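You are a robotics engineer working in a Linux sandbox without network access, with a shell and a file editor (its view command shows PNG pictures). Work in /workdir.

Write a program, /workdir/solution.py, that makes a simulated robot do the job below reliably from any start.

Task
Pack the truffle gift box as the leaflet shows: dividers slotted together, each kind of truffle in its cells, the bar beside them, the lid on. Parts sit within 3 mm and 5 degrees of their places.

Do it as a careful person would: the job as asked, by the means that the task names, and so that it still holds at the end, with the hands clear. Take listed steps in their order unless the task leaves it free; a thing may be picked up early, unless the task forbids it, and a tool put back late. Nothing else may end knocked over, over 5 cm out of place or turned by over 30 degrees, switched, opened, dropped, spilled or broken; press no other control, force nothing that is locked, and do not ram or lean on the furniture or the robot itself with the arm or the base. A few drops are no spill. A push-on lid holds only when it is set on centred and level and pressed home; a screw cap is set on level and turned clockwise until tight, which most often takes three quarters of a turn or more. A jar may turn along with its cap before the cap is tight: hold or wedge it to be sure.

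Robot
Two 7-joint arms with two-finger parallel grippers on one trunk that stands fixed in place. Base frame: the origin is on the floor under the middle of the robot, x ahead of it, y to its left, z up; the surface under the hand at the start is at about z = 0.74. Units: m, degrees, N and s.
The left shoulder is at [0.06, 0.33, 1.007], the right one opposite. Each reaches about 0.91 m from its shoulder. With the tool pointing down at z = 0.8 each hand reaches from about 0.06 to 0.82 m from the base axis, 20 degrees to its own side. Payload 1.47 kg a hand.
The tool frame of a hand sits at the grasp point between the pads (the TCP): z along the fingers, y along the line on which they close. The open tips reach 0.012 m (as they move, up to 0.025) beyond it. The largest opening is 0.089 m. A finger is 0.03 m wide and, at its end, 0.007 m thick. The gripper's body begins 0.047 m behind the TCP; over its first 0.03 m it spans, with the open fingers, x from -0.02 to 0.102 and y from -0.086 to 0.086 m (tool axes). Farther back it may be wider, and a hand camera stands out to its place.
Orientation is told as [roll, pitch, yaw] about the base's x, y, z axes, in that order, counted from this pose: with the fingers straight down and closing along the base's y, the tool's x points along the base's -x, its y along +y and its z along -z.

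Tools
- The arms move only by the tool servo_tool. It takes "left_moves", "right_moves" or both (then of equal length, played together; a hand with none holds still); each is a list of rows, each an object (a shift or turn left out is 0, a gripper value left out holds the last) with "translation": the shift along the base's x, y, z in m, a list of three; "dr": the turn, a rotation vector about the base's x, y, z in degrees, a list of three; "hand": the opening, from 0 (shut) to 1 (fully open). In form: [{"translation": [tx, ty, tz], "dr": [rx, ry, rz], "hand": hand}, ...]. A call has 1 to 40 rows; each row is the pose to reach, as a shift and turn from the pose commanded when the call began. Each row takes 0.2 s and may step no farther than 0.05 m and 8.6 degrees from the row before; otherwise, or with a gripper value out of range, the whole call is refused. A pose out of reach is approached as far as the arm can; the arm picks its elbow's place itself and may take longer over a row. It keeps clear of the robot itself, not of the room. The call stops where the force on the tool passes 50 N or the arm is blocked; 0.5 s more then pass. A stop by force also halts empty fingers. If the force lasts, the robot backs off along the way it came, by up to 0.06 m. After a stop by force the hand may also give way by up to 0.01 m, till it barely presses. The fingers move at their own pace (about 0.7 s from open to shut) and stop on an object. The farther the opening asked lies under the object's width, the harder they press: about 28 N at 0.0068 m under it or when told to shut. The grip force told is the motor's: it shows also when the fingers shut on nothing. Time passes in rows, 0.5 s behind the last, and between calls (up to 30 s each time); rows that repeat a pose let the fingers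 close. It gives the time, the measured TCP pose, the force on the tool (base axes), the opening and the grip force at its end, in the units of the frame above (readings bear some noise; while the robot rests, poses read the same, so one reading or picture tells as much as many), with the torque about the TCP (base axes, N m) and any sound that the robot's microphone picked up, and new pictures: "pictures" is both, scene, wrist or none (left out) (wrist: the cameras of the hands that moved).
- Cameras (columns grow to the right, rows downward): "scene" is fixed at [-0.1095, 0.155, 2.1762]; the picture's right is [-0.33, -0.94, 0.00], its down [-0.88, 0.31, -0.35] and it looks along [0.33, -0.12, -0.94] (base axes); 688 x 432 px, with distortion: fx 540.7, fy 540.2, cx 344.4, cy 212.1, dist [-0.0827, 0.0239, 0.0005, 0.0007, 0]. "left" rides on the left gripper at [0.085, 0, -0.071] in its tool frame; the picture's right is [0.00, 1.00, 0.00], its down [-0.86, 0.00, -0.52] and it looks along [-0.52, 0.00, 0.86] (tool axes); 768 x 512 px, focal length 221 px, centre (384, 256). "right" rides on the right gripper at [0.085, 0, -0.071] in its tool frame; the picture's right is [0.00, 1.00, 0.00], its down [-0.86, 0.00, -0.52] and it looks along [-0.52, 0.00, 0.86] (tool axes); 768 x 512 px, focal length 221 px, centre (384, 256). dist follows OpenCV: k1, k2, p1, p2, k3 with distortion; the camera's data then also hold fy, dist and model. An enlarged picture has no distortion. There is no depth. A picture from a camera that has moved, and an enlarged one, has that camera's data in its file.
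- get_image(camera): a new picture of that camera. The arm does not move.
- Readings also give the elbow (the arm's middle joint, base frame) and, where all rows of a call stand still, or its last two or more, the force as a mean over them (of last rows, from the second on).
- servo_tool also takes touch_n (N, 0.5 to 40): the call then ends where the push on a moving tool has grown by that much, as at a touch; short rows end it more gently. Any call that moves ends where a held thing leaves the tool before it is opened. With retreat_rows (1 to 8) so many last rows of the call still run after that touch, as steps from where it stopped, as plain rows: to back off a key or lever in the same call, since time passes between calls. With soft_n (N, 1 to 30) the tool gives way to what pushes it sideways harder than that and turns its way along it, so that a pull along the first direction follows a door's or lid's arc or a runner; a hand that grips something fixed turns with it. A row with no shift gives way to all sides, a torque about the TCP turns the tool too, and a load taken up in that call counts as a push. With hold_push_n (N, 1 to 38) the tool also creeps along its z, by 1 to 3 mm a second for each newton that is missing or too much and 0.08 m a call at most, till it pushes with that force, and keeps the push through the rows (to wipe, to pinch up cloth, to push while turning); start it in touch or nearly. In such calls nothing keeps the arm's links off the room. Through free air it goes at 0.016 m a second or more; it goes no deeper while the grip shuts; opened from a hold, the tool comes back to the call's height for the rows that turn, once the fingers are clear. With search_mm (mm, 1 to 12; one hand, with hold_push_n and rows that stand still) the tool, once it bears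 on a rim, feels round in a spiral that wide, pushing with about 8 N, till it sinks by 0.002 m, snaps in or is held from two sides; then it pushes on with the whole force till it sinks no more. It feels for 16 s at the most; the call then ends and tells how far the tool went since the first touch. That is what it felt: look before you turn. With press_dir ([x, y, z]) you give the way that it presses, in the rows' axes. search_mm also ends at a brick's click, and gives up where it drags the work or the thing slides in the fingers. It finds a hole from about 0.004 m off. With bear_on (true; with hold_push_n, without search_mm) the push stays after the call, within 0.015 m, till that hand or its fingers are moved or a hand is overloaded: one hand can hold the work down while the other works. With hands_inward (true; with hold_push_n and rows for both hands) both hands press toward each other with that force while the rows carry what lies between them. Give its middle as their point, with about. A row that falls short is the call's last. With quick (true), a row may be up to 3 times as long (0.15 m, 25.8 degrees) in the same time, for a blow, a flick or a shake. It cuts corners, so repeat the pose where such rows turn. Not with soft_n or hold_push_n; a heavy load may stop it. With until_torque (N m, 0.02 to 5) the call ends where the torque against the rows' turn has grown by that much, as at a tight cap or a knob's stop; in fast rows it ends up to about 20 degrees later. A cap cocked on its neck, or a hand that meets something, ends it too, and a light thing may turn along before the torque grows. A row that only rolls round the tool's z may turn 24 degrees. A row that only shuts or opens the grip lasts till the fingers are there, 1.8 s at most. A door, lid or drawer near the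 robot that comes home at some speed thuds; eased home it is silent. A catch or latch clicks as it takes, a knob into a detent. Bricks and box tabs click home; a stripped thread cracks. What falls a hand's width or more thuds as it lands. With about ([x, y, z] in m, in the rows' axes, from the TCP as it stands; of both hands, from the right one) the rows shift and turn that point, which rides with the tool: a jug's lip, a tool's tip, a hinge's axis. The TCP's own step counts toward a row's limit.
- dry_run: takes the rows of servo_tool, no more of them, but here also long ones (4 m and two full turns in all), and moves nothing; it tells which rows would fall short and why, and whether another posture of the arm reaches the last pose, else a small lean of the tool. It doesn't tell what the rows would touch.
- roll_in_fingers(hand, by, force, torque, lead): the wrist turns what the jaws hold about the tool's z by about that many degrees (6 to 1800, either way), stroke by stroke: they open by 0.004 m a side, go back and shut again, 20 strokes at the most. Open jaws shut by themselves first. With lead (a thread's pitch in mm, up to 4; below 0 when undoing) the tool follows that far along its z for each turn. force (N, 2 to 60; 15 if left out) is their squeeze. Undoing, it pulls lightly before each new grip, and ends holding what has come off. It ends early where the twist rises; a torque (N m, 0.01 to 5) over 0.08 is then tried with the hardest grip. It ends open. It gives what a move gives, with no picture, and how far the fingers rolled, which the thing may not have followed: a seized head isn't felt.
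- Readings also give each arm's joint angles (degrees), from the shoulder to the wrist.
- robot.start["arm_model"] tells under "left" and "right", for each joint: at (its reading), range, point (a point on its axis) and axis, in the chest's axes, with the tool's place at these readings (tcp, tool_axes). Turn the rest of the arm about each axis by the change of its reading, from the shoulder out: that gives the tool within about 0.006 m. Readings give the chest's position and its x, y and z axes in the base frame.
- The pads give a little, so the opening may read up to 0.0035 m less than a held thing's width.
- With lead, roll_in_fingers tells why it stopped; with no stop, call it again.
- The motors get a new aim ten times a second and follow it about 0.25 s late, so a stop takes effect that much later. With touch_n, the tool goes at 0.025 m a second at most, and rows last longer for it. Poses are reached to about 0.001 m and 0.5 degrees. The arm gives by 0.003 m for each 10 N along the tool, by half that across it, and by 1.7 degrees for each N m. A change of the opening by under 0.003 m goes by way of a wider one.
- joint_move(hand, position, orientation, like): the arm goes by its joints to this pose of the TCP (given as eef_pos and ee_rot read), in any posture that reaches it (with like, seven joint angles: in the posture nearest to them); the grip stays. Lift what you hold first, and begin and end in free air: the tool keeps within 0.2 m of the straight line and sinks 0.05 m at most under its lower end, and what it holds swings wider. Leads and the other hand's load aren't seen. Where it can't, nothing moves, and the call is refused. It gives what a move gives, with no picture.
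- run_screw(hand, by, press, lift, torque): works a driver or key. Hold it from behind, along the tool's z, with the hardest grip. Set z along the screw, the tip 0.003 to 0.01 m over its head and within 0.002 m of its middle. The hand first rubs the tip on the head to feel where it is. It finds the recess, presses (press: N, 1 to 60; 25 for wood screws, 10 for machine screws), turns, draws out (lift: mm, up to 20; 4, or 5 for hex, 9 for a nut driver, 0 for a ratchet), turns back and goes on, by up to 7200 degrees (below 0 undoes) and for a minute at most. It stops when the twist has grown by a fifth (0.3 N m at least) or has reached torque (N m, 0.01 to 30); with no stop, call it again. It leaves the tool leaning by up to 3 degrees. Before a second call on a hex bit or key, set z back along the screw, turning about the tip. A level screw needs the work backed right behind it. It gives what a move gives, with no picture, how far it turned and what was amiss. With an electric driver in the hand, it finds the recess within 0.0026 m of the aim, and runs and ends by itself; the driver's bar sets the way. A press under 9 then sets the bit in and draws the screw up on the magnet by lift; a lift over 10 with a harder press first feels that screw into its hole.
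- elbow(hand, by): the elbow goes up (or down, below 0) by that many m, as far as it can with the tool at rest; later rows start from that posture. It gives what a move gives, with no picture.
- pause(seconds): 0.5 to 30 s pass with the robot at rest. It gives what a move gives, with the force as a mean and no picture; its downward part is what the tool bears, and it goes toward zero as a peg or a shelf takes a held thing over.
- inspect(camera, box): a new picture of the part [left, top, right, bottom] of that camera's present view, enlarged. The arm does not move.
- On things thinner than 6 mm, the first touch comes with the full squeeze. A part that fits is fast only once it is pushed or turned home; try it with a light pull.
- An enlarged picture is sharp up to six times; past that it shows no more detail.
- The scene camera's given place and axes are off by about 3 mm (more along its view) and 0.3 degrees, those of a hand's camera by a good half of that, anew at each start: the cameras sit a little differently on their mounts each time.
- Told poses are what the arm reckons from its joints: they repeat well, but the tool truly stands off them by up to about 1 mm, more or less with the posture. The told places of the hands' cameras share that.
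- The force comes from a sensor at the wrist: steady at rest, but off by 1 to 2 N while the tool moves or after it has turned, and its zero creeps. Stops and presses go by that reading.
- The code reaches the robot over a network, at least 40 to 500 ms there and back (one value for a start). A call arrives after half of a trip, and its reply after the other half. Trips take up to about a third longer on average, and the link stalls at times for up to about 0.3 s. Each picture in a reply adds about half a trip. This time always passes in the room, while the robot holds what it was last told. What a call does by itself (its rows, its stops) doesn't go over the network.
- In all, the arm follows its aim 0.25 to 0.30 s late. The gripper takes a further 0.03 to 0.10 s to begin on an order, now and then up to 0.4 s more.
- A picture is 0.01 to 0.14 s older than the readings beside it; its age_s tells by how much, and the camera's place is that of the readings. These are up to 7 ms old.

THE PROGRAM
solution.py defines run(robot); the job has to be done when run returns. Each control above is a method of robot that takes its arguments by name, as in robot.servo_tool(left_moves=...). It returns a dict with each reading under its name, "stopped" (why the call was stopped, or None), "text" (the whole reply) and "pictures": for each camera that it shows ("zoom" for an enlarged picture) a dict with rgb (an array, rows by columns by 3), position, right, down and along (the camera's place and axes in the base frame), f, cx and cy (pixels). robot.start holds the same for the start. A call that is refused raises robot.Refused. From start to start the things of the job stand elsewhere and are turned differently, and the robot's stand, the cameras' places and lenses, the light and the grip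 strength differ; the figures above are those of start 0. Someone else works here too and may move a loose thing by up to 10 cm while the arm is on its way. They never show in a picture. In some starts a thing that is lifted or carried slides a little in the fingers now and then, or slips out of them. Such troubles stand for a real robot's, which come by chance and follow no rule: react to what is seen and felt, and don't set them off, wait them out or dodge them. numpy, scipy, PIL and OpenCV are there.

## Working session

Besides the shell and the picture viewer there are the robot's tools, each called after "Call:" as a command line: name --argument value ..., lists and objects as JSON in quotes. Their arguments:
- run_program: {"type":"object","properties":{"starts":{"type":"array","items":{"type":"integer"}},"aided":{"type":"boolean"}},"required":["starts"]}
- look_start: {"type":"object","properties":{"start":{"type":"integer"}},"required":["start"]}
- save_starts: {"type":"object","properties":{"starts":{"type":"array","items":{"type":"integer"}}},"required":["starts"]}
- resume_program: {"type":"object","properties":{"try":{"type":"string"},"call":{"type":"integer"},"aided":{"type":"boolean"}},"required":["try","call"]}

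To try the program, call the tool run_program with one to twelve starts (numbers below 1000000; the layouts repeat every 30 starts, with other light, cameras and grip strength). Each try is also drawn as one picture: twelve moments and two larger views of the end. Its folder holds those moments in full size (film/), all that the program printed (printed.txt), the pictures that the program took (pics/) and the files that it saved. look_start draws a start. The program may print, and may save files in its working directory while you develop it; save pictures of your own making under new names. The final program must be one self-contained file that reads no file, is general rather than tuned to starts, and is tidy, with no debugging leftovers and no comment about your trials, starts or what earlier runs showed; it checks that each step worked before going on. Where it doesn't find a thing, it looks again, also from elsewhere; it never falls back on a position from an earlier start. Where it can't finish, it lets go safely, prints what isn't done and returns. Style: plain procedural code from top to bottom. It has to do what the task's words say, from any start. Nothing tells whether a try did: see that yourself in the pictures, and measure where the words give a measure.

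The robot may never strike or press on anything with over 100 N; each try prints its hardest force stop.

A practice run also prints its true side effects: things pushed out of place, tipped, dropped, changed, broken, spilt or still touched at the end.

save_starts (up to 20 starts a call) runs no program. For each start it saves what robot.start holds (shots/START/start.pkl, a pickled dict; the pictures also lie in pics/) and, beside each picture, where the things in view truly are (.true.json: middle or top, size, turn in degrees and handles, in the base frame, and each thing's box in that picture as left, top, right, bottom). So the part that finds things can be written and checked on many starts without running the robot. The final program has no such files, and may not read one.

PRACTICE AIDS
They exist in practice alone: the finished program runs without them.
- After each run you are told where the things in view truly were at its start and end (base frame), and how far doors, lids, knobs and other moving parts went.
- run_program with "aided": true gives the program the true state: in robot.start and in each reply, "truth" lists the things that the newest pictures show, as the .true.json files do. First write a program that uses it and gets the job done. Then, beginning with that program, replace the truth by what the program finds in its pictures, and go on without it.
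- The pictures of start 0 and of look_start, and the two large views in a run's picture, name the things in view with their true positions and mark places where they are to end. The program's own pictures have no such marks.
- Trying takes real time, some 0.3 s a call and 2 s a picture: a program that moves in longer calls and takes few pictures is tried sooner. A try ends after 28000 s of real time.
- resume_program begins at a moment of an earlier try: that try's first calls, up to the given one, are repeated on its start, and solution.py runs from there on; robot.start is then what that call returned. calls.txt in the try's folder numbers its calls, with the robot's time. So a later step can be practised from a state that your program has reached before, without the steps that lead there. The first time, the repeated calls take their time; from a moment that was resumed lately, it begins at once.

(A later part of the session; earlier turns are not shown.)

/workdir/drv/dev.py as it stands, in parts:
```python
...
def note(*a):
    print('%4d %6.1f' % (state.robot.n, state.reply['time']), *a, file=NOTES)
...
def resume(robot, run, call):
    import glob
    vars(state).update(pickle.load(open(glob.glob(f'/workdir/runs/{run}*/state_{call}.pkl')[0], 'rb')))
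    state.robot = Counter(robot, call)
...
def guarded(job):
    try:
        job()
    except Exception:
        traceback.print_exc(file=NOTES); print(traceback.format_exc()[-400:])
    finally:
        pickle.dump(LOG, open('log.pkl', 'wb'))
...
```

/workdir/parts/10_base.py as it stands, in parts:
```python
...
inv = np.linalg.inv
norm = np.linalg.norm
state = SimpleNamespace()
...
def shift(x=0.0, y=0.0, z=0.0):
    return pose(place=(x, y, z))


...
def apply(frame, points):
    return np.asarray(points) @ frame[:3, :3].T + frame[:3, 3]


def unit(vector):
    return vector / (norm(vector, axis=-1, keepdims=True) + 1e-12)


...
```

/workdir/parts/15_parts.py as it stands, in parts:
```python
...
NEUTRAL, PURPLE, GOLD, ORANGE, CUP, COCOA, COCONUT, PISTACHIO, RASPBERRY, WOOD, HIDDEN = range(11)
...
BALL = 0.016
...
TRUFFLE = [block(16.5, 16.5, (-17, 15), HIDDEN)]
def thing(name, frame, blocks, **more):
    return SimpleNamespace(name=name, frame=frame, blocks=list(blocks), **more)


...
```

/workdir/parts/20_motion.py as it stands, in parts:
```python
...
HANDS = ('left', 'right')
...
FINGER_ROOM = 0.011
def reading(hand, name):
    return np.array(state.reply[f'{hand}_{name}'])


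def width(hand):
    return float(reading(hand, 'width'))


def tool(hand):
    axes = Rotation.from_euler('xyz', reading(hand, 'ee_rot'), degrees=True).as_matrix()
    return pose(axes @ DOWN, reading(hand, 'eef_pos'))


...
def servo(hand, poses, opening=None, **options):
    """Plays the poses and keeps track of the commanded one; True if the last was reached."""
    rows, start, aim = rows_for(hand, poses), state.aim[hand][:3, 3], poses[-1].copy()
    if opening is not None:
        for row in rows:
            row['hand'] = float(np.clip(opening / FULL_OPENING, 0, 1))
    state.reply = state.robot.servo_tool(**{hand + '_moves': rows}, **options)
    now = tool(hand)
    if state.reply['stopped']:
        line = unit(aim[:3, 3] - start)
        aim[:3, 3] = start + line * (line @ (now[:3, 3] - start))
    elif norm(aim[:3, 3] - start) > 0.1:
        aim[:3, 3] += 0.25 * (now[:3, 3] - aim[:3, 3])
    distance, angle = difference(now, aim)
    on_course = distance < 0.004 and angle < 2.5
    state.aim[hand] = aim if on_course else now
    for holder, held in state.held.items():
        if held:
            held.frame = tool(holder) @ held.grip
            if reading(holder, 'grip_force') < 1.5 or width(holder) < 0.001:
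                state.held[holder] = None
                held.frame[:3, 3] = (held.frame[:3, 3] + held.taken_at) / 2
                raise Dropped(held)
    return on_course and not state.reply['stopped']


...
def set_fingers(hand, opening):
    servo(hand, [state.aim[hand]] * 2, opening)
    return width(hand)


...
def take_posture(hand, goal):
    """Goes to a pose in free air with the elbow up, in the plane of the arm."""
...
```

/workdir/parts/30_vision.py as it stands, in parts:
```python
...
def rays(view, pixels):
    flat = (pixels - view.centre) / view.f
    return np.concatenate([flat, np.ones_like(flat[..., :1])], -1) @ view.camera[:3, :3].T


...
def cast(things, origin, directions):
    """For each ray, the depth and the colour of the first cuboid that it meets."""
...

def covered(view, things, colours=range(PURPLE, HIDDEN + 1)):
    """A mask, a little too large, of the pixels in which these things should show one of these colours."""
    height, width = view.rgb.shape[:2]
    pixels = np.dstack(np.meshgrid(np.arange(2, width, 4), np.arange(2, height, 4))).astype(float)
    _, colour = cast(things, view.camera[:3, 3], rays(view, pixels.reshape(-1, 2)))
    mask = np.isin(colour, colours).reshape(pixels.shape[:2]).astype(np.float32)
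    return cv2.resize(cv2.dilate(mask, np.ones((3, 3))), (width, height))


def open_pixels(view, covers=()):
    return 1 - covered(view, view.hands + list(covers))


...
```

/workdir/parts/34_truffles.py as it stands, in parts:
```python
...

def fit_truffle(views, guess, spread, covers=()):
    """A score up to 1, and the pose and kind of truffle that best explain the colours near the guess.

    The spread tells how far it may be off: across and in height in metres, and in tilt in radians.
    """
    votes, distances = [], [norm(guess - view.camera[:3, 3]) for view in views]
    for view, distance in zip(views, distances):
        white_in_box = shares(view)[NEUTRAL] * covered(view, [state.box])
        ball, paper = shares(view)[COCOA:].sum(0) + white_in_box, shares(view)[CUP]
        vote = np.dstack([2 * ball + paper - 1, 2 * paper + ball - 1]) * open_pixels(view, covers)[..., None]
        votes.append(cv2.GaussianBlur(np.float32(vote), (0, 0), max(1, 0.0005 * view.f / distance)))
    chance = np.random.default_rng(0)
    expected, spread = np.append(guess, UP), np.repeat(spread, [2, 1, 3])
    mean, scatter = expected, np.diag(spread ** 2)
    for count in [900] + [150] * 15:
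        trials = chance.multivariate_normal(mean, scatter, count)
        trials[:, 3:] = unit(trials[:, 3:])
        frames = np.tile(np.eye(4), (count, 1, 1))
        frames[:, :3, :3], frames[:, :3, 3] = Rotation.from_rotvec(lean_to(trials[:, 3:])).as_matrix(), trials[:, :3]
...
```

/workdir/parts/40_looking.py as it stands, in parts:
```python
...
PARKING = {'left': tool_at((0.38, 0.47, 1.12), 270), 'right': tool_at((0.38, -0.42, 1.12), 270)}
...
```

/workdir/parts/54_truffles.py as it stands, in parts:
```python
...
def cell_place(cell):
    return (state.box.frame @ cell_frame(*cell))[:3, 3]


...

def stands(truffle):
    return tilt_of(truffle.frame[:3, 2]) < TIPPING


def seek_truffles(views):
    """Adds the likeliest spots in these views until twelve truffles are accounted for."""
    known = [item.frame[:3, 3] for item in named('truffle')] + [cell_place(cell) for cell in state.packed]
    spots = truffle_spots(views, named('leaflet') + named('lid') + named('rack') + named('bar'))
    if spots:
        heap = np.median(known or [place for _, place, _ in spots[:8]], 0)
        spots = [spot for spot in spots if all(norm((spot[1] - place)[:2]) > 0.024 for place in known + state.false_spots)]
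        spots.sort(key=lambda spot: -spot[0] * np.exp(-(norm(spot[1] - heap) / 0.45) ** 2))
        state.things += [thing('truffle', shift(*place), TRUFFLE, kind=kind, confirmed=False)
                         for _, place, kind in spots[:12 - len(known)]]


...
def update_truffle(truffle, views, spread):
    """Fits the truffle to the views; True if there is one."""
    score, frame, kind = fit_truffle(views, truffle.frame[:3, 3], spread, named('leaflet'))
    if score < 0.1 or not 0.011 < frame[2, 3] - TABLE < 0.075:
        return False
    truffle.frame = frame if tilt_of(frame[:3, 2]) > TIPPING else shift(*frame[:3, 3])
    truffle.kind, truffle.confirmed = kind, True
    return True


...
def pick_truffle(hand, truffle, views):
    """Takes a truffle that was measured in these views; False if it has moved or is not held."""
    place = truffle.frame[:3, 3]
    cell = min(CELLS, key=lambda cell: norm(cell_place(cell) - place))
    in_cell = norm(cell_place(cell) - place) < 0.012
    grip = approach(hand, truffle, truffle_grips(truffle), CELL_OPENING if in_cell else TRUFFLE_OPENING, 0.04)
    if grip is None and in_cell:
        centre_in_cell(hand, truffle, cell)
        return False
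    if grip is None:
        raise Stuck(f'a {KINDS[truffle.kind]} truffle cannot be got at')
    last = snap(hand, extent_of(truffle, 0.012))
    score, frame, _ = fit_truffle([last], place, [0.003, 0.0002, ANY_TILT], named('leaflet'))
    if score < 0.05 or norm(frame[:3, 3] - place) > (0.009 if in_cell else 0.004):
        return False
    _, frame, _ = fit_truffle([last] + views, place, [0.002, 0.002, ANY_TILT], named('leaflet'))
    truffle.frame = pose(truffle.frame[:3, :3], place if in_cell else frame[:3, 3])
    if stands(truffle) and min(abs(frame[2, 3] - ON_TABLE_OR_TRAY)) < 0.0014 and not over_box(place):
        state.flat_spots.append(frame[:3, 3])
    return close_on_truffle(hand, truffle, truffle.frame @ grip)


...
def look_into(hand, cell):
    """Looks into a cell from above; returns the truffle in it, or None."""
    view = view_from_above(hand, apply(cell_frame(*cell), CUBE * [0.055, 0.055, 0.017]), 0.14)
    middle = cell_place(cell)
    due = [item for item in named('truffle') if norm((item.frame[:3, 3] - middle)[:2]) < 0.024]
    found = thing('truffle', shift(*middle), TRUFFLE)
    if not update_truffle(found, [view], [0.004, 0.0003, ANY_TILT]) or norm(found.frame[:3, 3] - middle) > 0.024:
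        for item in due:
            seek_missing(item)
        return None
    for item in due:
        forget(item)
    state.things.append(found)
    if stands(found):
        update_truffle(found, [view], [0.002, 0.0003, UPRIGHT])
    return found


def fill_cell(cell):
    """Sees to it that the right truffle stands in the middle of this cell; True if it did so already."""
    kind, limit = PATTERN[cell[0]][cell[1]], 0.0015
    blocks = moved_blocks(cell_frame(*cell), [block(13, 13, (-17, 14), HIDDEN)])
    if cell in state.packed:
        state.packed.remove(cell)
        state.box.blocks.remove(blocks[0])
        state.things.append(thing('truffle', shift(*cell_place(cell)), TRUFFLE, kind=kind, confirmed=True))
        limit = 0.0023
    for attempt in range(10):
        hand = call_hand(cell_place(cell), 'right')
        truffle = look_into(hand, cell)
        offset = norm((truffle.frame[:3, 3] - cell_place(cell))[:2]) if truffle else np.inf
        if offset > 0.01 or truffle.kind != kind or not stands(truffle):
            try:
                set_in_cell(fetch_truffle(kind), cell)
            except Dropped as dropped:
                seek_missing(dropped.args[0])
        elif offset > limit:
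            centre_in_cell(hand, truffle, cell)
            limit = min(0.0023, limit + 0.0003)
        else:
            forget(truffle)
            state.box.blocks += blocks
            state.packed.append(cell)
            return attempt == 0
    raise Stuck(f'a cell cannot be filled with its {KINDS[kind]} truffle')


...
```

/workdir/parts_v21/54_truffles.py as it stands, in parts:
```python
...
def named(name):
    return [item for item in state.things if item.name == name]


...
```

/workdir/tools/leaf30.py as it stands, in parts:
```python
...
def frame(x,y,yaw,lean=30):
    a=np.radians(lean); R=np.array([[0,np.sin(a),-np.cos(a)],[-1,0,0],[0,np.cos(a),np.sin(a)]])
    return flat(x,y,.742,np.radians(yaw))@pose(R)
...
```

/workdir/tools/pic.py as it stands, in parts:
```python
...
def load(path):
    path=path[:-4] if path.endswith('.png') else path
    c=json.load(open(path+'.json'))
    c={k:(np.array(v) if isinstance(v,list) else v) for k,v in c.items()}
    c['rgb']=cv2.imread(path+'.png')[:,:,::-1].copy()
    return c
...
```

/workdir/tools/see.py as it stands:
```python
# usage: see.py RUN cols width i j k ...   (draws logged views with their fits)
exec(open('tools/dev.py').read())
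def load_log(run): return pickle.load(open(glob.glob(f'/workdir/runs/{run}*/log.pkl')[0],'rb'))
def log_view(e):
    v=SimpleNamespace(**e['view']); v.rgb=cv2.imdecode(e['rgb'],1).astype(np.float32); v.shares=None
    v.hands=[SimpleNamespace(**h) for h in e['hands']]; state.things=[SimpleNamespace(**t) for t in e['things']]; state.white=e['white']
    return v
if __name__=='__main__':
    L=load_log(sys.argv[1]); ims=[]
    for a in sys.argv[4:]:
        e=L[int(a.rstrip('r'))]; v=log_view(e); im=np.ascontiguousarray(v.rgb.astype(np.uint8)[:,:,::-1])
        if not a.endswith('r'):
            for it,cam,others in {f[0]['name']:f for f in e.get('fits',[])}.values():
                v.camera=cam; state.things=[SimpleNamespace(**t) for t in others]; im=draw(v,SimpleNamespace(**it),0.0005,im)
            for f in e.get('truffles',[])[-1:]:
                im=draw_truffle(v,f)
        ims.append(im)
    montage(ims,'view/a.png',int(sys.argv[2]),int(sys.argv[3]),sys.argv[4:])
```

View /workdir/view/a.png

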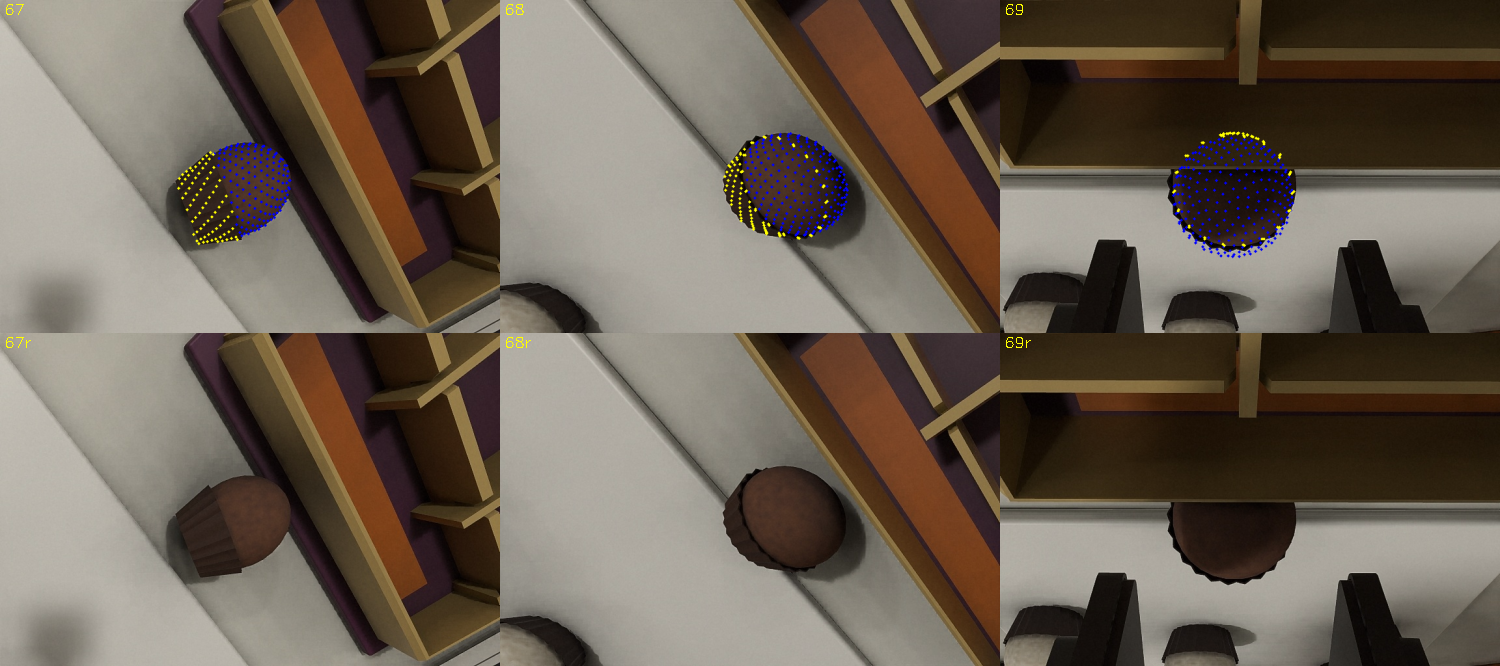

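```bash
cd /workdir && awk '/fill_cell/{f=1} f' runs/023_start22/notes.txt | cut -c1-170 | sed -n 1,120p
```

```text
 173  251.0 > fill_cell (0,0)
 178  261.3   fit box [49] 0.97 (0.3 0.3 -1.2 | -0.1 0.1 -0.0)
 178  261.3   truffle [49] cocoa -0.72 [610.3 106.6 760.6] [ -8.6 -11.3  -0.2] tilt 28
 178  261.3     look_into left (0, 0) None
 186  273.4   truffle [50, 51] cocoa 0.73 [ 556.  -188.2  762.4] [-2.  -0.2  2.4] tilt 6
 188  275.9     approach -> (0.0 0.0 25.9 | 38.3 175.9 0.0)
 189  275.9   truffle [52] cocoa 0.70 [ 556.3 -188.6  762.3] [ 0.3 -0.4 -0.1] tilt 4
 189  275.9   truffle [52, 50, 51] cocoa 0.70 [ 556.1 -188.4  762.4] [ 0.1 -0.1  0. ] tilt 6
 191  280.2     lower -> 0.0005 F [-0.2 -0.1  0. ] w 0.04 0.1
 192  281.4     set_fingers -> 0.0315 F [-0.1 -0.1 -0.1] w 0.0315 10.4
 193  283.0 > set_in_cell right (0,0)
 196  286.5   fit box [53] 0.91 (-1.3 -0.2 1.0 | 0.1 0.0 -0.2)
 198  290.4     lower -> 0.0005 F [0. 0. 0.] w 0.0315 10.9
 199  291.9     set_fingers -> 0.0355 F [0.2 0.2 0.1] w 0.0355 0.0
 205  302.0   fit box [54] 0.97 (0.7 0.1 -0.7 | -0.1 0.1 0.2)
 205  302.0   truffle [54] cocoa 0.72 [620.3 117.4 761.1] [ 1.5 -1.1 -0.1] tilt 10
 205  302.0   truffle [54] cocoa 0.71 [619.5 117.8 761. ] [-0.8  0.4 -0.1] tilt 0
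 205  302.0     look_into left (0, 0) cocoa [ 0.5  0.8 -0.3] tilt 0
 205  302.0 > fill_cell (1,1)
 210  311.1   fit box [55] 0.95 (-0.9 0.1 0.8 | 0.2 -0.1 -0.0)
 210  311.1   truffle [55] cocoa -0.77 [573.   91.6 761.9] [10.4 12.5 -0.2] tilt 153
 210  311.1     look_into right (1, 1) None
 216  316.6   truffle [56, 57] cocoa 0.74 [ 475.1 -139.7  759.4] [-1.9  0.3 -0.6] tilt 15
 218  319.2     approach -> (0.0 0.0 25.9 | 38.3 175.9 0.0)
 219  319.2   truffle [58] cocoa 0.70 [ 475.1 -139.9  759.3] [ 0.  -0.1 -0.1] tilt 24
 219  319.2   truffle [58, 56, 57] cocoa 0.73 [ 475.1 -139.7  759.3] [ 0.  -0.  -0.1] tilt 15
 221  323.5     lower -> 0.0003 F [-0.1  0.2  0. ] w 0.0405 0.1
 222  324.9     set_fingers -> 0.0320 F [0.  0.  0.1] w 0.032 13.6
 223  326.5 > set_in_cell right (1,1)
 226  329.4   fit box [59] 0.94 (-0.1 -0.5 0.3 | -0.0 0.1 -0.0)
 228  333.5     lower -> 0.0003 F [ 0.2  0.1 -0.1] w 0.0315 13.4
 229  334.7     set_fingers -> 0.0355 F [ 0.4 -0.1  0.2] w 0.0355 0.0
 233  337.8   fit box [60] 0.92 (0.2 0.4 -0.0 | 0.0 -0.1 0.0)
 233  337.8   truffle [60] cocoa 0.72 [562.7  75.5 762.3] [ 0.2 -3.5 -0. ] tilt 8
 233  337.8   truffle [60] cocoa 0.70 [562.8  75.6 762.3] [ 0.1  0.2 -0. ] tilt 0
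 233  337.8     look_into right (1, 1) cocoa [ 3.2  0.9 -0.1] tilt 0
 233  337.8 > centre_in_cell right truffle (1,1)
 236  340.3   fit box [61] 0.92 (0.1 -0.5 -0.0 | -0.0 0.1 -0.0)
 238  344.2     lower -> 0.0002 F [0.1 0.  0.1] w 0.0415 0.0
 239  345.4     set_fingers -> 0.0288 F [0.2 0.  0. ] w 0.0288 8.3
 240  346.6     set_fingers -> 0.0320 F [ 0.1 -0.1 -0.2] w 0.032 0.0
 244  351.6   fit box [62] 0.94 (-0.1 -0.0 -0.1 | -0.1 0.1 0.0)
 246  355.5     lower -> 0.0002 F [-0.1  0.   0.1] w 0.0372 0.1
 247  356.7     set_fingers -> 0.0288 F [ 0.  -0.1  0.1] w 0.0288 9.7
 248  357.9     set_fingers -> 0.0320 F [-0.2 -0.1 -0.1] w 0.032 0.0
 252  363.0   fit box [63] 0.91 (-0.0 0.4 0.1 | 0.3 -0.2 -0.0)
 252  363.0   truffle [63] cocoa 0.72 [562.7  78.6 762.3] [ 0.3 -0.4 -0. ] tilt 10
 252  363.0   truffle [63] cocoa 0.71 [562.8  78.9 762.2] [ 0.1  0.3 -0. ] tilt 0
 252  363.0     look_into right (1, 1) cocoa [ 0.1  0.4 -0.1] tilt 0
 252  363.0 > fill_cell (2,2)
 255  365.9   fit box [64] 0.92 (0.3 0.0 0.1 | -0.1 -0.0 0.0)
 255  365.9   truffle [64] cocoa -0.77 [514.7  51.6 762.4] [ 8.7 13.   0. ] tilt 152
 255  365.9     look_into right (2, 2) None
 261  371.4   truffle [65, 66] cocoa 0.60 [ 687.9 -195.   756.2] [ 3.9  2.  -3.8] tilt 88
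 263  377.3     approach -> (-21.7 0.1 -6.9 | 89.3 9.0 147.9)
 264  377.3   truffle [67] cocoa 0.72 [ 687.6 -194.5  756.2] [-0.2  0.4 -0. ] tilt 90
 264  377.3   truffle [67, 65, 66] cocoa 0.66 [ 687.9 -194.9  756.1] [ 0.   0.1 -0.1] tilt 88
 266  381.6     lower -> 0.0001 F [-0.2 -0.4  0. ] w 0.04 0.0
 267  382.8     set_fingers -> 0.0320 F [-0.2 -0.2  0.1] w 0.032 13.0
 268  384.3 !! > stand_up right truffle
 270  386.7     approach -> (545.6 -185.6 782.6 | 162.9 -0.0 58.4)
 272  388.3   STOP stopped in row 5 (right hand): the force on the tool changed
 272  389.9     lower -> 0.0001 F [-0.3 -0.1  0.5] w 0.032 13.2
 273  391.1     set_fingers -> 0.0400 F [-0.2  0.1 -0.1] w 0.04 0.1
 276  397.1 > take_posture right (380.0 -420.0 1120.0 | 127.3 127.3 0.0)
 283  409.6   truffle [68, 69] cocoa 0.81 [ 553.8 -190.7  762.8] [-2.8 -2.9  0.3] tilt 73
 285  413.2     approach -> (-15.8 0.6 16.9 | -164.3 26.8 -42.8)
 286  413.2   truffle [70] cocoa 0.60 [ 544.6 -186.9  762.8] [-9.2  3.8  0. ] tilt 22
 292  419.8   truffle [71, 72] cocoa 0.81 [ 553.6 -190.9  763.2] [-0.2 -0.2  0.3] tilt 73
 294  423.7     approach -> (-15.9 0.6 16.8 | -164.2 26.8 -43.4)
 295  423.7   truffle [73] cocoa 0.60 [ 545.5 -187.5  763.2] [-8.1  3.4  0. ] tilt 24
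 301  430.4   truffle [74, 75] cocoa 0.80 [ 553.5 -190.6  763.1] [-0.1  0.2 -0. ] tilt 73
 303  434.2     approach -> (-15.9 0.6 16.8 | -164.2 26.8 -43.4)
 304  434.2   truffle [76] cocoa 0.61 [ 544.7 -187.   763.2] [-8.8  3.7  0. ] tilt 24
 310  440.7   truffle [77, 78] cocoa 0.81 [ 553.5 -190.6  763.2] [0. 0. 0.] tilt 73
 312  444.4     approach -> (-15.9 0.5 16.8 | -164.0 26.6 -43.0)
 313  444.4   truffle [79] cocoa 0.62 [ 545.2 -187.5  763.2] [-8.4  3.1  0. ] tilt 25
 319  451.0   truffle [80, 81] cocoa 0.81 [ 553.7 -190.7  762.8] [ 0.2 -0.1 -0.4] tilt 73
 321  454.6     approach -> (-15.9 0.6 16.7 | -164.2 26.8 -43.6)
 322  454.6   truffle [82] cocoa 0.61 [ 543.9 -186.7  762.8] [-9.8  4.   0. ] tilt 22
 328  461.3   truffle [83, 84] cocoa 0.81 [ 553.6 -190.6  763. ] [-0.1  0.2  0.3] tilt 73
 330  465.0     approach -> (-15.9 0.4 16.8 | -163.9 26.5 -43.1)
 331  465.0   truffle [85] cocoa 0.62 [ 544.8 -187.2  763.1] [-8.9  3.3  0. ] tilt 24
 337  471.5   truffle [86, 87] cocoa 0.81 [ 553.6 -190.7  763.1] [-0.  -0.1  0.1] tilt 73
 339  475.2     approach -> (-15.8 1.0 16.8 | -165.0 27.5 -43.4)
 340  475.2   truffle [88] cocoa 0.61 [ 544.9 -187.4  763.1] [-8.8  3.3  0. ] tilt 23
 346  482.0   truffle [89, 90] cocoa 0.81 [ 553.7 -190.7  763. ] [ 0.1 -0.  -0.1] tilt 73
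 348  485.9     approach -> (-15.9 0.5 16.8 | -164.1 26.6 -43.1)
 349  485.9   truffle [91] cocoa 0.61 [ 544.  -187.1  763.1] [-9.7  3.6  0.1] tilt 24
 355  492.6   truffle [92, 93] cocoa 0.81 [ 553.6 -190.7  763.4] [-0.1  0.   0.4] tilt 73
 357  496.5     approach -> (-15.8 0.4 16.8 | -163.9 26.4 -42.8)
 358  496.5   truffle [94] cocoa 0.61 [ 545.6 -187.6  763.4] [-8.   3.1 -0. ] tilt 25
 364  503.4   truffle [95, 96] cocoa 0.81 [ 553.6 -190.6  762.8] [ 0.   0.1 -0.5] tilt 73
 366  507.2     approach -> (-15.8 0.4 16.8 | -163.9 26.5 -42.7)
 367  507.2   truffle [97] cocoa 0.61 [ 544.2 -186.8  762.9] [-9.4  3.8  0.1] tilt 23
 373  514.0   truffle [98, 99] cocoa 0.81 [ 553.8 -190.7  763.1] [ 0.1 -0.1  0.2] tilt 73
 375  517.9     approach -> (-15.9 0.5 16.8 | -164.0 26.5 -43.2)
 376  517.9   truffle [100] cocoa 0.61 [ 545.  -187.   763.1] [-8.7  3.6  0. ] tilt 23
 382  524.3   truffle [101, 102] cocoa 0.80 [ 553.8 -190.6  763.2] [0.  0.  0.1] tilt 73
 384  528.0     approach -> (-15.9 0.2 16.7 | -163.4 26.1 -43.0)
 385  528.0   truffle [103] cocoa 0.61 [ 544.8 -187.3  763.2] [-9.   3.4  0. ] tilt 24
 391  534.6   truffle [104, 105] cocoa 0.81 [ 553.8 -190.7  762.9] [ 0.  -0.  -0.3] tilt 73
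 393  538.3     approach -> (-15.8 0.6 16.9 | -164.3 26.8 -42.8)
 394  538.3   truffle [106] cocoa 0.61 [ 545.1 -186.9  762.9] [-8.7  3.8  0. ] tilt 28
 400  545.0   truffle [107, 108] cocoa 0.81 [ 553.5 -190.8  763.1] [-0.3 -0.1  0.2] tilt 73
 402  548.6     approach -> (-15.8 0.7 16.8 | -164.4 26.9 -43.1)
 403  548.6   truffle [109] cocoa 0.61 [ 544.6 -187.   763.1] [-8.9  3.8  0. ] tilt 22
 409  555.3   truffle [110, 111] cocoa 0.80 [ 553.6 -190.4  763. ] [ 0.1  0.3 -0.1] tilt 73
 411  558.8     approach -> (-15.9 0.2 16.8 | -163.4 26.1 -43.0)
 412  558.8   truffle [112] cocoa 0.60 [ 544.9 -187.1  763.1] [-8.7  3.4  0. ] tilt 23
 418  565.5   truffle [113, 114] cocoa 0.80 [ 553.5 -190.5  763.2] [-0.1 -0.   0.2] tilt 73
 420  569.0     approach -> (-15.9 0.1 16.7 | -163.2 25.9 -43.0)
 421  569.0   truffle [115] cocoa 0.61 [ 544.4 -186.8  763.3] [-9.2  3.7  0. ] tilt 22
 427  575.6   truffle [116, 117] cocoa 0.80 [ 553.8 -190.6  762.9] [ 0.2 -0.1 -0.3] tilt 73
 429  579.3     approach -> (-16.0 0.1 16.7 | -163.1 25.8 -43.0)
 430  579.3   truffle [118] cocoa 0.61 [ 544.3 -186.8  763. ] [-9.4  3.8  0.1] tilt 23
 436  586.0   truffle [119, 120] cocoa 0.80 [ 553.7 -190.4  763. ] [-0.1  0.2  0. ] tilt 73
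 438  589.8     approach -> (-15.9 0.7 16.8 | -164.4 27.0 -43.3)
 439  589.8   truffle [121] cocoa 0.61 [ 544.  -186.9  763. ] [-9.7  3.5  0.1] tilt 22
 445  596.4   truffle [122, 123] cocoa 0.81 [ 553.7 -190.8  762.8] [ 0.1 -0.4 -0.1] tilt 73
```

```bash
cd /workdir && python3 tools/see.py 023_start22 3 500 68 69 70 68r 69r 70r; cat runs/023_start22/printed.txt | head -20; ls runs/023_start22 runs/023_start22/film
```

```text
268 > stand_up right truffle
Stopped: no cocoa truffle can be picked up. Not done: the truffles, the bar, the lid
runs/023_start22:
calls.txt
film
film.png
log.pkl
notes.txt
pics
printed.txt
solution.py
state_101.pkl
state_119.pkl
state_137.pkl
state_155.pkl
state_173.pkl
state_205.pkl
state_21.pkl
state_252.pkl
state_36.pkl
state_448.pkl
state_450.pkl
state_56.pkl
state_65.pkl
state_83.pkl

runs/023_start22/film:
00_0s.png
01_33s.png
02_60s.png
03_93s.png
04_122s.png
05_152s.png
06_197s.png
07_247s.png
08_307s.png
09_406s.png
10_500s.png
11_606s.png
```

View /workdir/view/a.png

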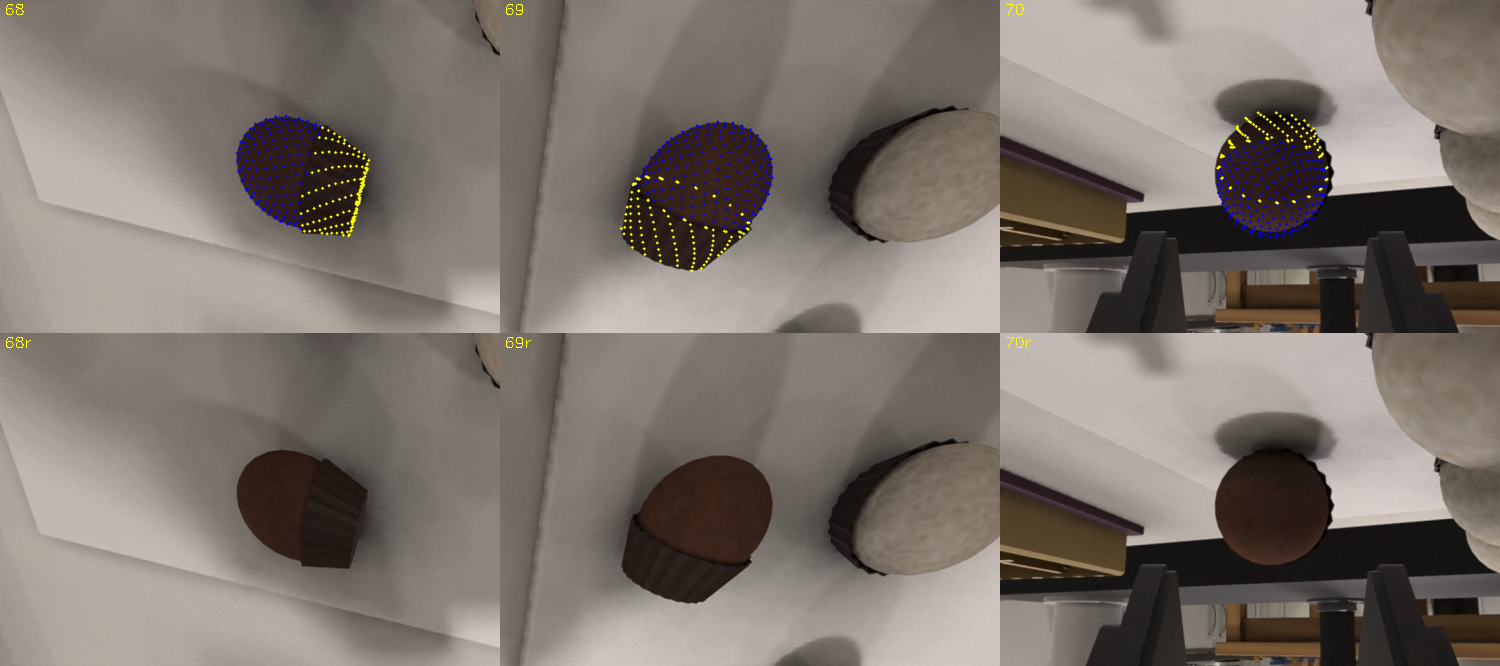

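```bash
cd /workdir && cat > tools/moves.py <<'E'
# usage: moves.py RUN word  (prints the logged true places of things whose name holds the word, when they change)
import sys,pickle,glob,numpy as np
L=pickle.load(open(glob.glob(f'/workdir/runs/{sys.argv[1]}*/log.pkl')[0],'rb'))
seen=[]
for i,e in enumerate(L):
    for t in (e['truth'] or []):
        if sys.argv[2] in t['name']:
            c=np.array(t['centre'])
            if not any(n==t['name'] and np.linalg.norm(c-p)<0.0015 for n,p in seen):
                seen.append((t['name'],c)); print(i,e['call'],t['name'],c,{k:v for k,v in t.items() if k not in('name','centre','box','size')})
E
python3 tools/moves.py 023_start22 pist | head -20; sed -n 258,280p runs/023_start22/calls.txt | cut -c1-200
```

```text
0 7 pistachio truffle [ 0.443 -0.309  0.759] {'yaw': 45.0, 'tilt': 18, 'foot_top_z': [0.737, 0.782]}
0 7 pistachio truffle [ 0.555 -0.317  0.762] {'yaw': -90.0, 'tilt': 0, 'foot_top_z': [0.746, 0.779]}
0 7 pistachio truffle [ 0.678 -0.338  0.756] {'yaw': -76.0, 'tilt': 74, 'foot_top_z': [0.732, 0.78]}
50 183 pistachio truffle [ 0.618 -0.324  0.762] {'yaw': -87.0, 'tilt': 0, 'foot_top_z': [0.746, 0.779]}
258 369.6 s inspect
259 370.0 s dry_run
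260 371.4 s servo_tool
261 371.4 s inspect
262 372.7 s dry_run
263 377.3 s servo_tool
264 377.3 s inspect
265 379.8 s servo_tool
266 381.6 s servo_tool
267 382.8 s servo_tool
268 384.3 s servo_tool
269 384.5 s dry_run
270 386.7 s servo_tool
271 388.3 s servo_tool
272 389.9 s servo_tool
273 391.1 s servo_tool
274 393.1 s servo_tool
275 393.5 s dry_run
276 397.1 s servo_tool
277 401.0 s joint_move
278 401.2 s dry_run
279 406.4 s servo_tool
280 406.4 s inspect
```

```bash
cd /workdir && awk '$1>=60' runs/023_start14/notes.txt | cut -c1-200 | head -40; echo ------; awk '$1>=56' runs/023_start26/notes.txt | cut -c1-200 | head -40; echo -----; awk '$1>=195' runs/023_start2/notes.txt | cut -c1-200 | head -50
```

```text
  65  110.1   fit rack [16, 17] 0.97 (1.0 -2.8 0.1 | 0.0 -0.2 1.1)
  68  119.3 > put_in left divider <function pick_divid <function traced.<lo <function traced.<lo j [-8, -16, 6, 133, 2, 63, 92]
  70  122.2     approach -> (0.0 -82.5 39.8 | 0.0 180.0 0.0)
  71  122.2   fit rack [19] 0.93 (0.3 -0.6 -0.1 | 0.1 0.1 0.1)
  73  126.3     lower -> -0.0002 F [-0.3 -0.2 -0.1] w 0.0144 0.0
  74  127.7     set_fingers -> 0.0029 F [-0.3  0.   0. ] w 0.0029 25.4
  74  127.7     grasp -> True
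  75  129.9 !! DROPPED divider (518.0 391.1 759.9 | -0.0 -0.0 -83.1)
  75  129.9 !! > find_fallen left divider j [-10, 13, 3, 130, -1, 38, 90]
  77  129.9 !!   STOP stopped in row 1 (left hand): the held thing left the tool; 
  77  131.2 > withdraw left j [-10, 13, 3, 130, -1, 38, 90]
  79  134.4 > withdraw right j [-69, -83, 16, 157, 47, 105, 95]
------
  56   90.3 > fit_dividers range(0, 4)
  56   90.3 > locate rack left
  62   95.5   fit rack [16, 17] 0.96 (-3.8 -0.2 -0.3 | -0.1 -0.0 0.5)
  65  102.7 > put_in left divider <function pick_divid <function traced.<lo <function traced.<lo j [50, -24, -65, 120, -22, 72, -117]
  67  105.8     approach -> (0.0 -82.5 39.8 | 180.0 -0.0 0.0)
  68  105.8   fit rack [19] 0.91 (0.2 0.4 0.8 | 0.2 0.0 0.0)
  70  109.8     lower -> 0.0002 F [-0.2  0.1  0.1] w 0.0145 0.0
  71  111.2     set_fingers -> 0.0027 F [-0.2  0.   0.1] w 0.0027 20.0
  71  111.2     grasp -> True
  72  113.3 > insert_divider left divider
  74  120.0 > take_posture left (380.0 470.0 1120.0 | 127.3 127.3 0.0)
  75  120.0 > withdraw left j [87, 41, -136, 113, 27, 97, 38]
  78  136.2   STOP stopped in row 7 (left hand): the force on the tool changed 
  78  138.4     lower -> 0.0735 F [-0.2 -0.4  0.6] w 0.0027 20.4
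  79  139.8     set_fingers -> 0.0141 F [ 0.1 -0.2  0.1] w 0.0141 0.1
  82  144.2 > take_posture left (380.0 470.0 1120.0 | 127.3 127.3 0.0)
  85  149.3 > withdraw right j [-16, -59, 16, 154, 41, 97, 65]
-----
 196  335.3     approach -> (0.0 16.5 39.8 | 180.0 -0.0 0.0)
 197  335.3   fit rack [54] 0.84 (0.4 1.4 0.4 | 0.2 -0.0 -0.2)
 199  339.5     lower -> -0.0004 F [ 0.3 -0.2  0.1] w 0.0141 0.0
 200  341.1     set_fingers -> 0.0027 F [ 0.1 -0.2  0. ] w 0.0027 23.3
 200  341.1     grasp -> True
 201  343.1 > insert_divider left divider
 203  343.1 !!   STOP stopped in row 7 (left hand): the held thing left the tool; 
 203  345.8 !! DROPPED divider (692.0 330.7 798.0 | -0.2 -0.5 -101.9)
 203  345.8 !! > find_fallen left divider j [27, 36, -31, 85, 20, 64, -110]
 213  362.3   colour divider [55, 56] 1.82 (710.8 371.9 743.4 | 74.8 -68.6 -65.1)
 222  375.0   colour divider [57, 58, 59] 2.78 (705.9 372.4 756.2 | 93.2 -86.6 -51.1)
 222  375.0   right way [2.4935 0.4324 0.4324 2.4935] (705.9 372.4 756.2 | -87.4 -94.0 54.4)
 222  375.0 > pick_cuboid left divider
 222  375.0     approach -> None
 222  375.0     approach -> None
 222  375.0 !! > find_fallen left divider j [7, 51, -30, 61, 24, 74, -78]
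 228  384.2   colour divider [60, 61] 1.84 (709.6 375.2 744.4 | -69.7 -71.5 72.2)
 237  397.4   colour divider [62, 63, 64] 2.63 (706.1 372.3 756.3 | 92.7 -86.6 -51.2)
 237  397.4   right way [2.5208 0.3857 0.3857 2.5208] (706.1 372.3 756.3 | 92.7 -86.6 -51.2)
 237  397.4 > pick_cuboid left divider
 237  397.4     approach -> None
 237  397.4     approach -> None
 237  397.4 !! > find_fallen left divider j [9, 16, -24, 112, 8, 53, -121]
 243  406.5   colour divider [65, 66] 1.82 (710.7 371.2 742.0 | 73.0 -68.6 -65.1)
 252  419.8   colour divider [67, 68, 69] 2.74 (705.9 372.4 755.9 | 93.1 -87.1 -50.6)
 252  419.8   right way [2.4204 0.3958 0.3958 2.4204] (705.9 372.4 755.9 | 93.1 -87.1 -50.6)
 252  419.8 > pick_cuboid left divider
 252  419.8     approach -> None
 252  419.8     approach -> None
 252  419.8 !! > find_fallen left divider j [3, 49, -23, 62, 18, 72, -75]
 258  428.9   colour divider [70, 71] 1.83 (709.9 373.2 744.2 | 74.0 -66.7 -66.4)
 267  442.2   colour divider [72, 73, 74] 2.73 (706.0 372.8 755.8 | 91.8 -85.8 -51.6)
 267  442.2   right way [2.3662 0.4265 0.4265 2.3662] (706.0 372.8 755.8 | 91.8 -85.8 -51.6)
 267  442.2 > pick_cuboid left divider
 267  442.2     approach -> None
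 267  442.2     approach -> None
 267  442.2 !! > find_fallen left divider j [3, 49, -23, 62, 18, 72, -75]
 273  451.6   colour divider [75, 76] 1.84 (709.4 374.4 744.7 | -71.4 -72.3 71.8)
 282  464.6   colour divider [77, 78, 79] 2.60 (706.2 374.1 755.8 | -87.5 -93.5 55.1)
 282  464.6   right way [2.4774 0.3798 0.3798 2.4774] (706.2 374.1 755.8 | 92.4 -86.5 -50.9)
 282  464.6 > pick_cuboid left divider
 282  464.6     approach -> None
 282  464.6     approach -> None
 282  464.6 !! > find_fallen left divider j [-1, 15, -13, 113, 4, 53, -118]
 288  473.6   colour divider [80, 81] 1.82 (710.8 370.8 742.7 | 74.7 -70.1 -64.2)
 297  486.6   colour divider [82, 83, 84] 2.74 (706.0 372.1 755.6 | 92.8 -86.6 -51.1)
 297  486.6   right way [2.2432 0.4036 0.4036 2.2432] (706.0 372.1 755.6 | -87.5 -93.7 54.7)
 297  486.6 > pick_cuboid left divider
 297  486.6     approach -> None
 297  486.6     approach -> None
```

```bash
cd /workdir && python3 tools/see.py 023_start2 3 500 57 58 59 55r 56r 58r
```

```text
(no output)
```

View /workdir/view/a.png

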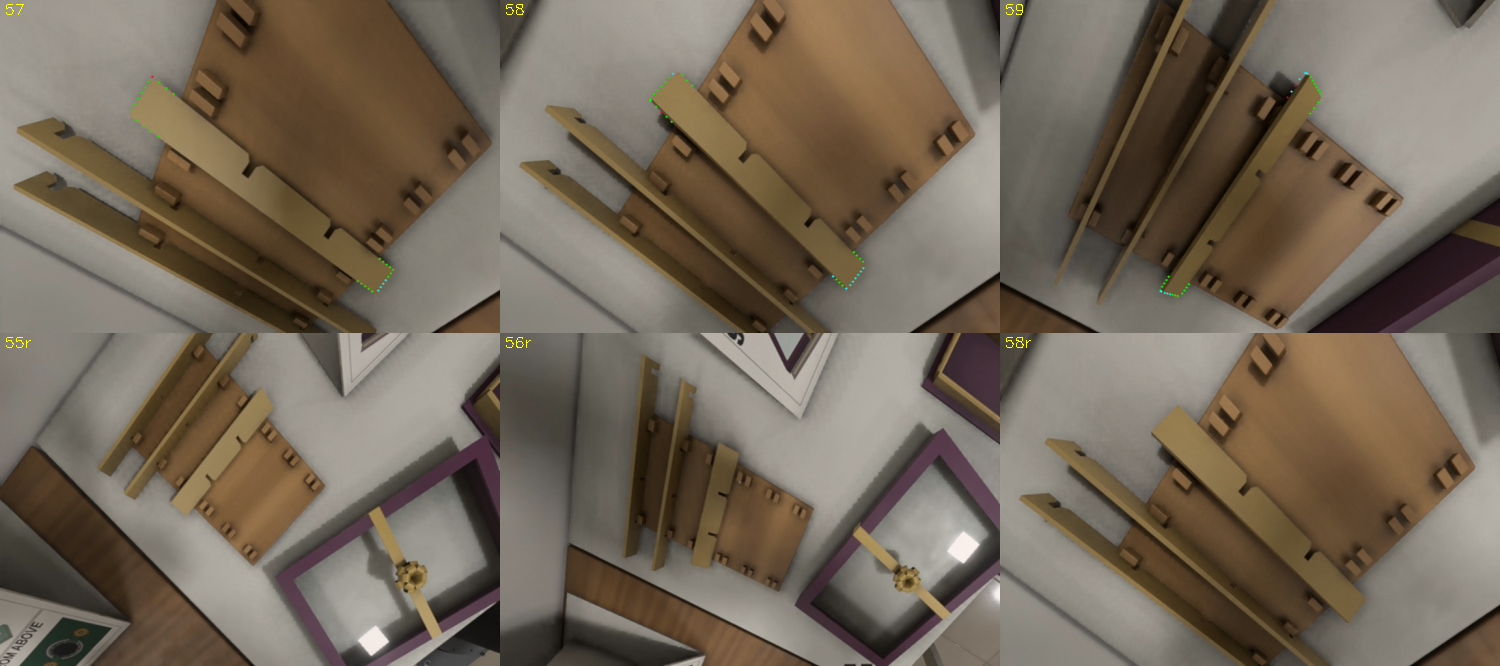

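```bash
cd /workdir && cp -r parts parts_v23 && python3 - <<'E'
import re
def sub(f,a,b):
    s=open(f).read(); assert s.count(a)==1,(f,a,s.count(a)); open(f,'w').write(s.replace(a,b))
sub('parts/30_vision.py','''def covered(view, things, colours=range(PURPLE, HIDDEN + 1)):
    """A mask, a little too large, of the pixels in which these things should show one of these colours."""''','''def covered(view, things, colours=range(PURPLE, HIDDEN + 1), within=np.inf):
    """A mask, a little too large, of the pixels in which these things should show one of these colours."""''')
sub('parts/30_vision.py','''    _, colour = cast(things, view.camera[:3, 3], rays(view, pixels.reshape(-1, 2)))
    mask = np.isin(colour, colours).reshape(pixels.shape[:2]).astype(np.float32)''','''    depth, colour = cast(things, view.camera[:3, 3], rays(view, pixels.reshape(-1, 2)))
    mask = (np.isin(colour, colours) & (depth < within)).reshape(pixels.shape[:2]).astype(np.float32)''')
sub('parts/34_truffles.py','''def fit_truffle(views, guess, spread, covers=()):''','''def fit_truffle(views, guess, spread):''')
sub('parts/34_truffles.py','''        vote = np.dstack([2 * ball + paper - 1, 2 * paper + ball - 1]) * open_pixels(view, covers)[..., None]
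''','''        large = [item for item in state.things if item.name != 'truffle']
        in_front = covered(view, large, within=apply(inv(view.camera), guess)[2] - BALL)
        in_sight = open_pixels(view, named('leaflet')) * (1 - in_front)
        vote = np.dstack([2 * ball + paper - 1, 2 * paper + ball - 1]) * in_sight[..., None]
''')
s=open('parts/54_truffles.py').read()
s=s.replace(", named('leaflet'))\n",")\n")
open('parts/54_truffles.py','w').write(s)
sub('parts/54_truffles.py','''    if score < 0.05 or norm(frame[:3, 3] - place) > (0.009 if in_cell else 0.004):
        return False
''','''    aside = norm(np.cross(frame[:3, 3] - place, unit(place - last.camera[:3, 3])))
    truffle.doubted = (score < 0.05 or aside > (0.009 if in_cell else 0.004)) and not truffle.doubted
    if truffle.doubted:
        return False
''')
sub('parts/54_truffles.py','''def stands(truffle):''','''def make_truffle(place, kind=None, confirmed=True):
    return thing('truffle', shift(*place), TRUFFLE, kind=kind, confirmed=confirmed, doubted=False)


def stands(truffle):''')
sub('parts/54_truffles.py','''        state.things += [thing('truffle', shift(*place), TRUFFLE, kind=kind, confirmed=False)
                         for _, place, kind in spots[:12 - len(known)]]''','''        state.things += [make_truffle(place, kind, confirmed=False) for _, place, kind in spots[:12 - len(known)]]''')
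sub('parts/54_truffles.py',"found = thing('truffle', shift(*middle), TRUFFLE)","found = make_truffle(middle)")
sub('parts/54_truffles.py',"state.things.append(thing('truffle', shift(*cell_place(cell)), TRUFFLE, kind=kind, confirmed=True))","state.things.append(make_truffle(cell_place(cell), kind))")
sub('parts/20_motion.py','''                held.frame[:3, 3] = (held.frame[:3, 3] + held.taken_at) / 2
''','''                held.frame[:3, 3] = (held.frame[:3, 3] + held.taken_at) / 2
                set_fingers(holder, width(holder) + FINGER_ROOM)
''')
E
grep -n "fit_truffle" parts/*.py; sed -n 70,76p runs/023_start26/calls.txt; tail -5 runs/023_start26/printed.txt
cat > drv/e9.py <<'E'
def job(robot):
    resume(robot, '023_start26', 65)
    state.reply = robot.start; state.aim = {h: tool(h) for h in HANDS}
    note(reading('left','joint angles'), reading('left','elbow'))
    for off in ((0,0,0),(0,0,0.06),(0.1,0,0),(0.1,0,0.06),(-0.06,0,0),(0.1,-0.12,0),(0,-0.12,0),(0.15,0,-0.05)):
        try:
            take_posture('left', shift(*off) @ PARKING['left'])
            note(off, 'ok', reading('left','joint angles'), reading('left','elbow')); break
        except robot.Refused as e:
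            note(off, e)
def run(robot): guarded(lambda: job(robot))
E
./build.sh dev e9
```

```text
parts/34_truffles.py:59:def fit_truffle(views, guess, spread):
parts/54_truffles.py:54:    score, frame, kind = fit_truffle(views, truffle.frame[:3, 3], spread)
parts/54_truffles.py:109:    score, frame, _ = fit_truffle([last], place, [0.003, 0.0002, ANY_TILT])
parts/54_truffles.py:114:    _, frame, _ = fit_truffle([last] + views, place, [0.002, 0.002, ANY_TILT])
70 109.8 s servo_tool
71 111.2 s servo_tool
72 113.3 s servo_tool
73 113.7 s dry_run
74 120.0 s servo_tool
75 128.2 s servo_tool
76 136.2 s servo_tool
Stopped: it found no way there; nothing moved. Not done: the short dividers, the long dividers, the truffles, the bar, the lid
1918 solution.py
```

Call:
resume_program --try "023_start26" --call 74 --aided true

```text
start 26: the program ran to its end; ended at 122 s after 8 calls; force stops 0; side effects: gb short0 is still touched; picture: runs/024_start26/film.png
truly, at the start (base frame, m): gift box middle [0.476, 0.082, 0.753], turned -86.0 degrees; short card divider middle [0.567, 0.448, 0.755], turned -107.0 degrees; short card divider middle [0.599, 0.438, 0.755], turned -107.0 degrees; short card divider middle [0.63, 0.428, 0.755], turned -107.0 degrees; short card divider middle [0.662, 0.419, 0.755], turned -107.0 degrees; long card divider middle [0.693, 0.408, 0.755], turned -107.0 degrees; long card divider middle [0.725, 0.398, 0.755], turned -107.0 degrees; cocoa truffle middle [0.41, -0.127, 0.762], turned -93.0 degrees; cocoa truffle middle [0.469, -0.122, 0.762], turned 57.0 degrees; cocoa truffle middle [0.536, -0.114, 0.762], turned 10.0 degrees; coconut truffle middle [0.328, -0.175, 0.756], turned -83.0 degrees; coconut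 truffle middle [0.466, -0.209, 0.762], turned 89.0 degrees; coconut truffle middle [0.535, -0.197, 0.762], turned -93.0 degrees; pistachio truffle middle [0.324, -0.232, 0.756], turned -135.0 degrees; pistachio truffle middle [0.457, -0.264, 0.762], turned 164.0 degrees; pistachio truffle middle [0.548, -0.257, 0.762], turned -89.0 degrees
truly, at the end (base frame, m): gift box middle [0.476, 0.082, 0.753], turned -86.0 degrees; short card divider middle [0.381, 0.47, 1.096], turned 90.0 degrees; short card divider middle [0.599, 0.438, 0.755], turned -107.0 degrees; short card divider middle [0.631, 0.428, 0.755], turned -107.0 degrees; short card divider middle [0.662, 0.418, 0.755], turned -107.0 degrees; long card divider middle [0.693, 0.408, 0.755], turned -107.0 degrees; long card divider middle [0.725, 0.398, 0.755], turned -107.0 degrees; cocoa truffle middle [0.41, -0.127, 0.762], turned -93.0 degrees; cocoa truffle middle [0.469, -0.122, 0.762], turned 57.0 degrees; cocoa truffle middle [0.536, -0.114, 0.762], turned 10.0 degrees; coconut truffle middle [0.328, -0.175, 0.756], turned -83.0 degrees; coconut truffle middle [0.466, -0.209, 0.762], turned 89.0 degrees; coconut truffle middle [0.535, -0.197, 0.762], turned -93.0 degrees; pistachio truffle middle [0.324, -0.232, 0.756], turned -135.0 degrees; pistachio truffle middle [0.457, -0.264, 0.762], turned 164.0 degrees; pistachio truffle middle [0.548, -0.257, 0.762], turned -89.0 degrees
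```

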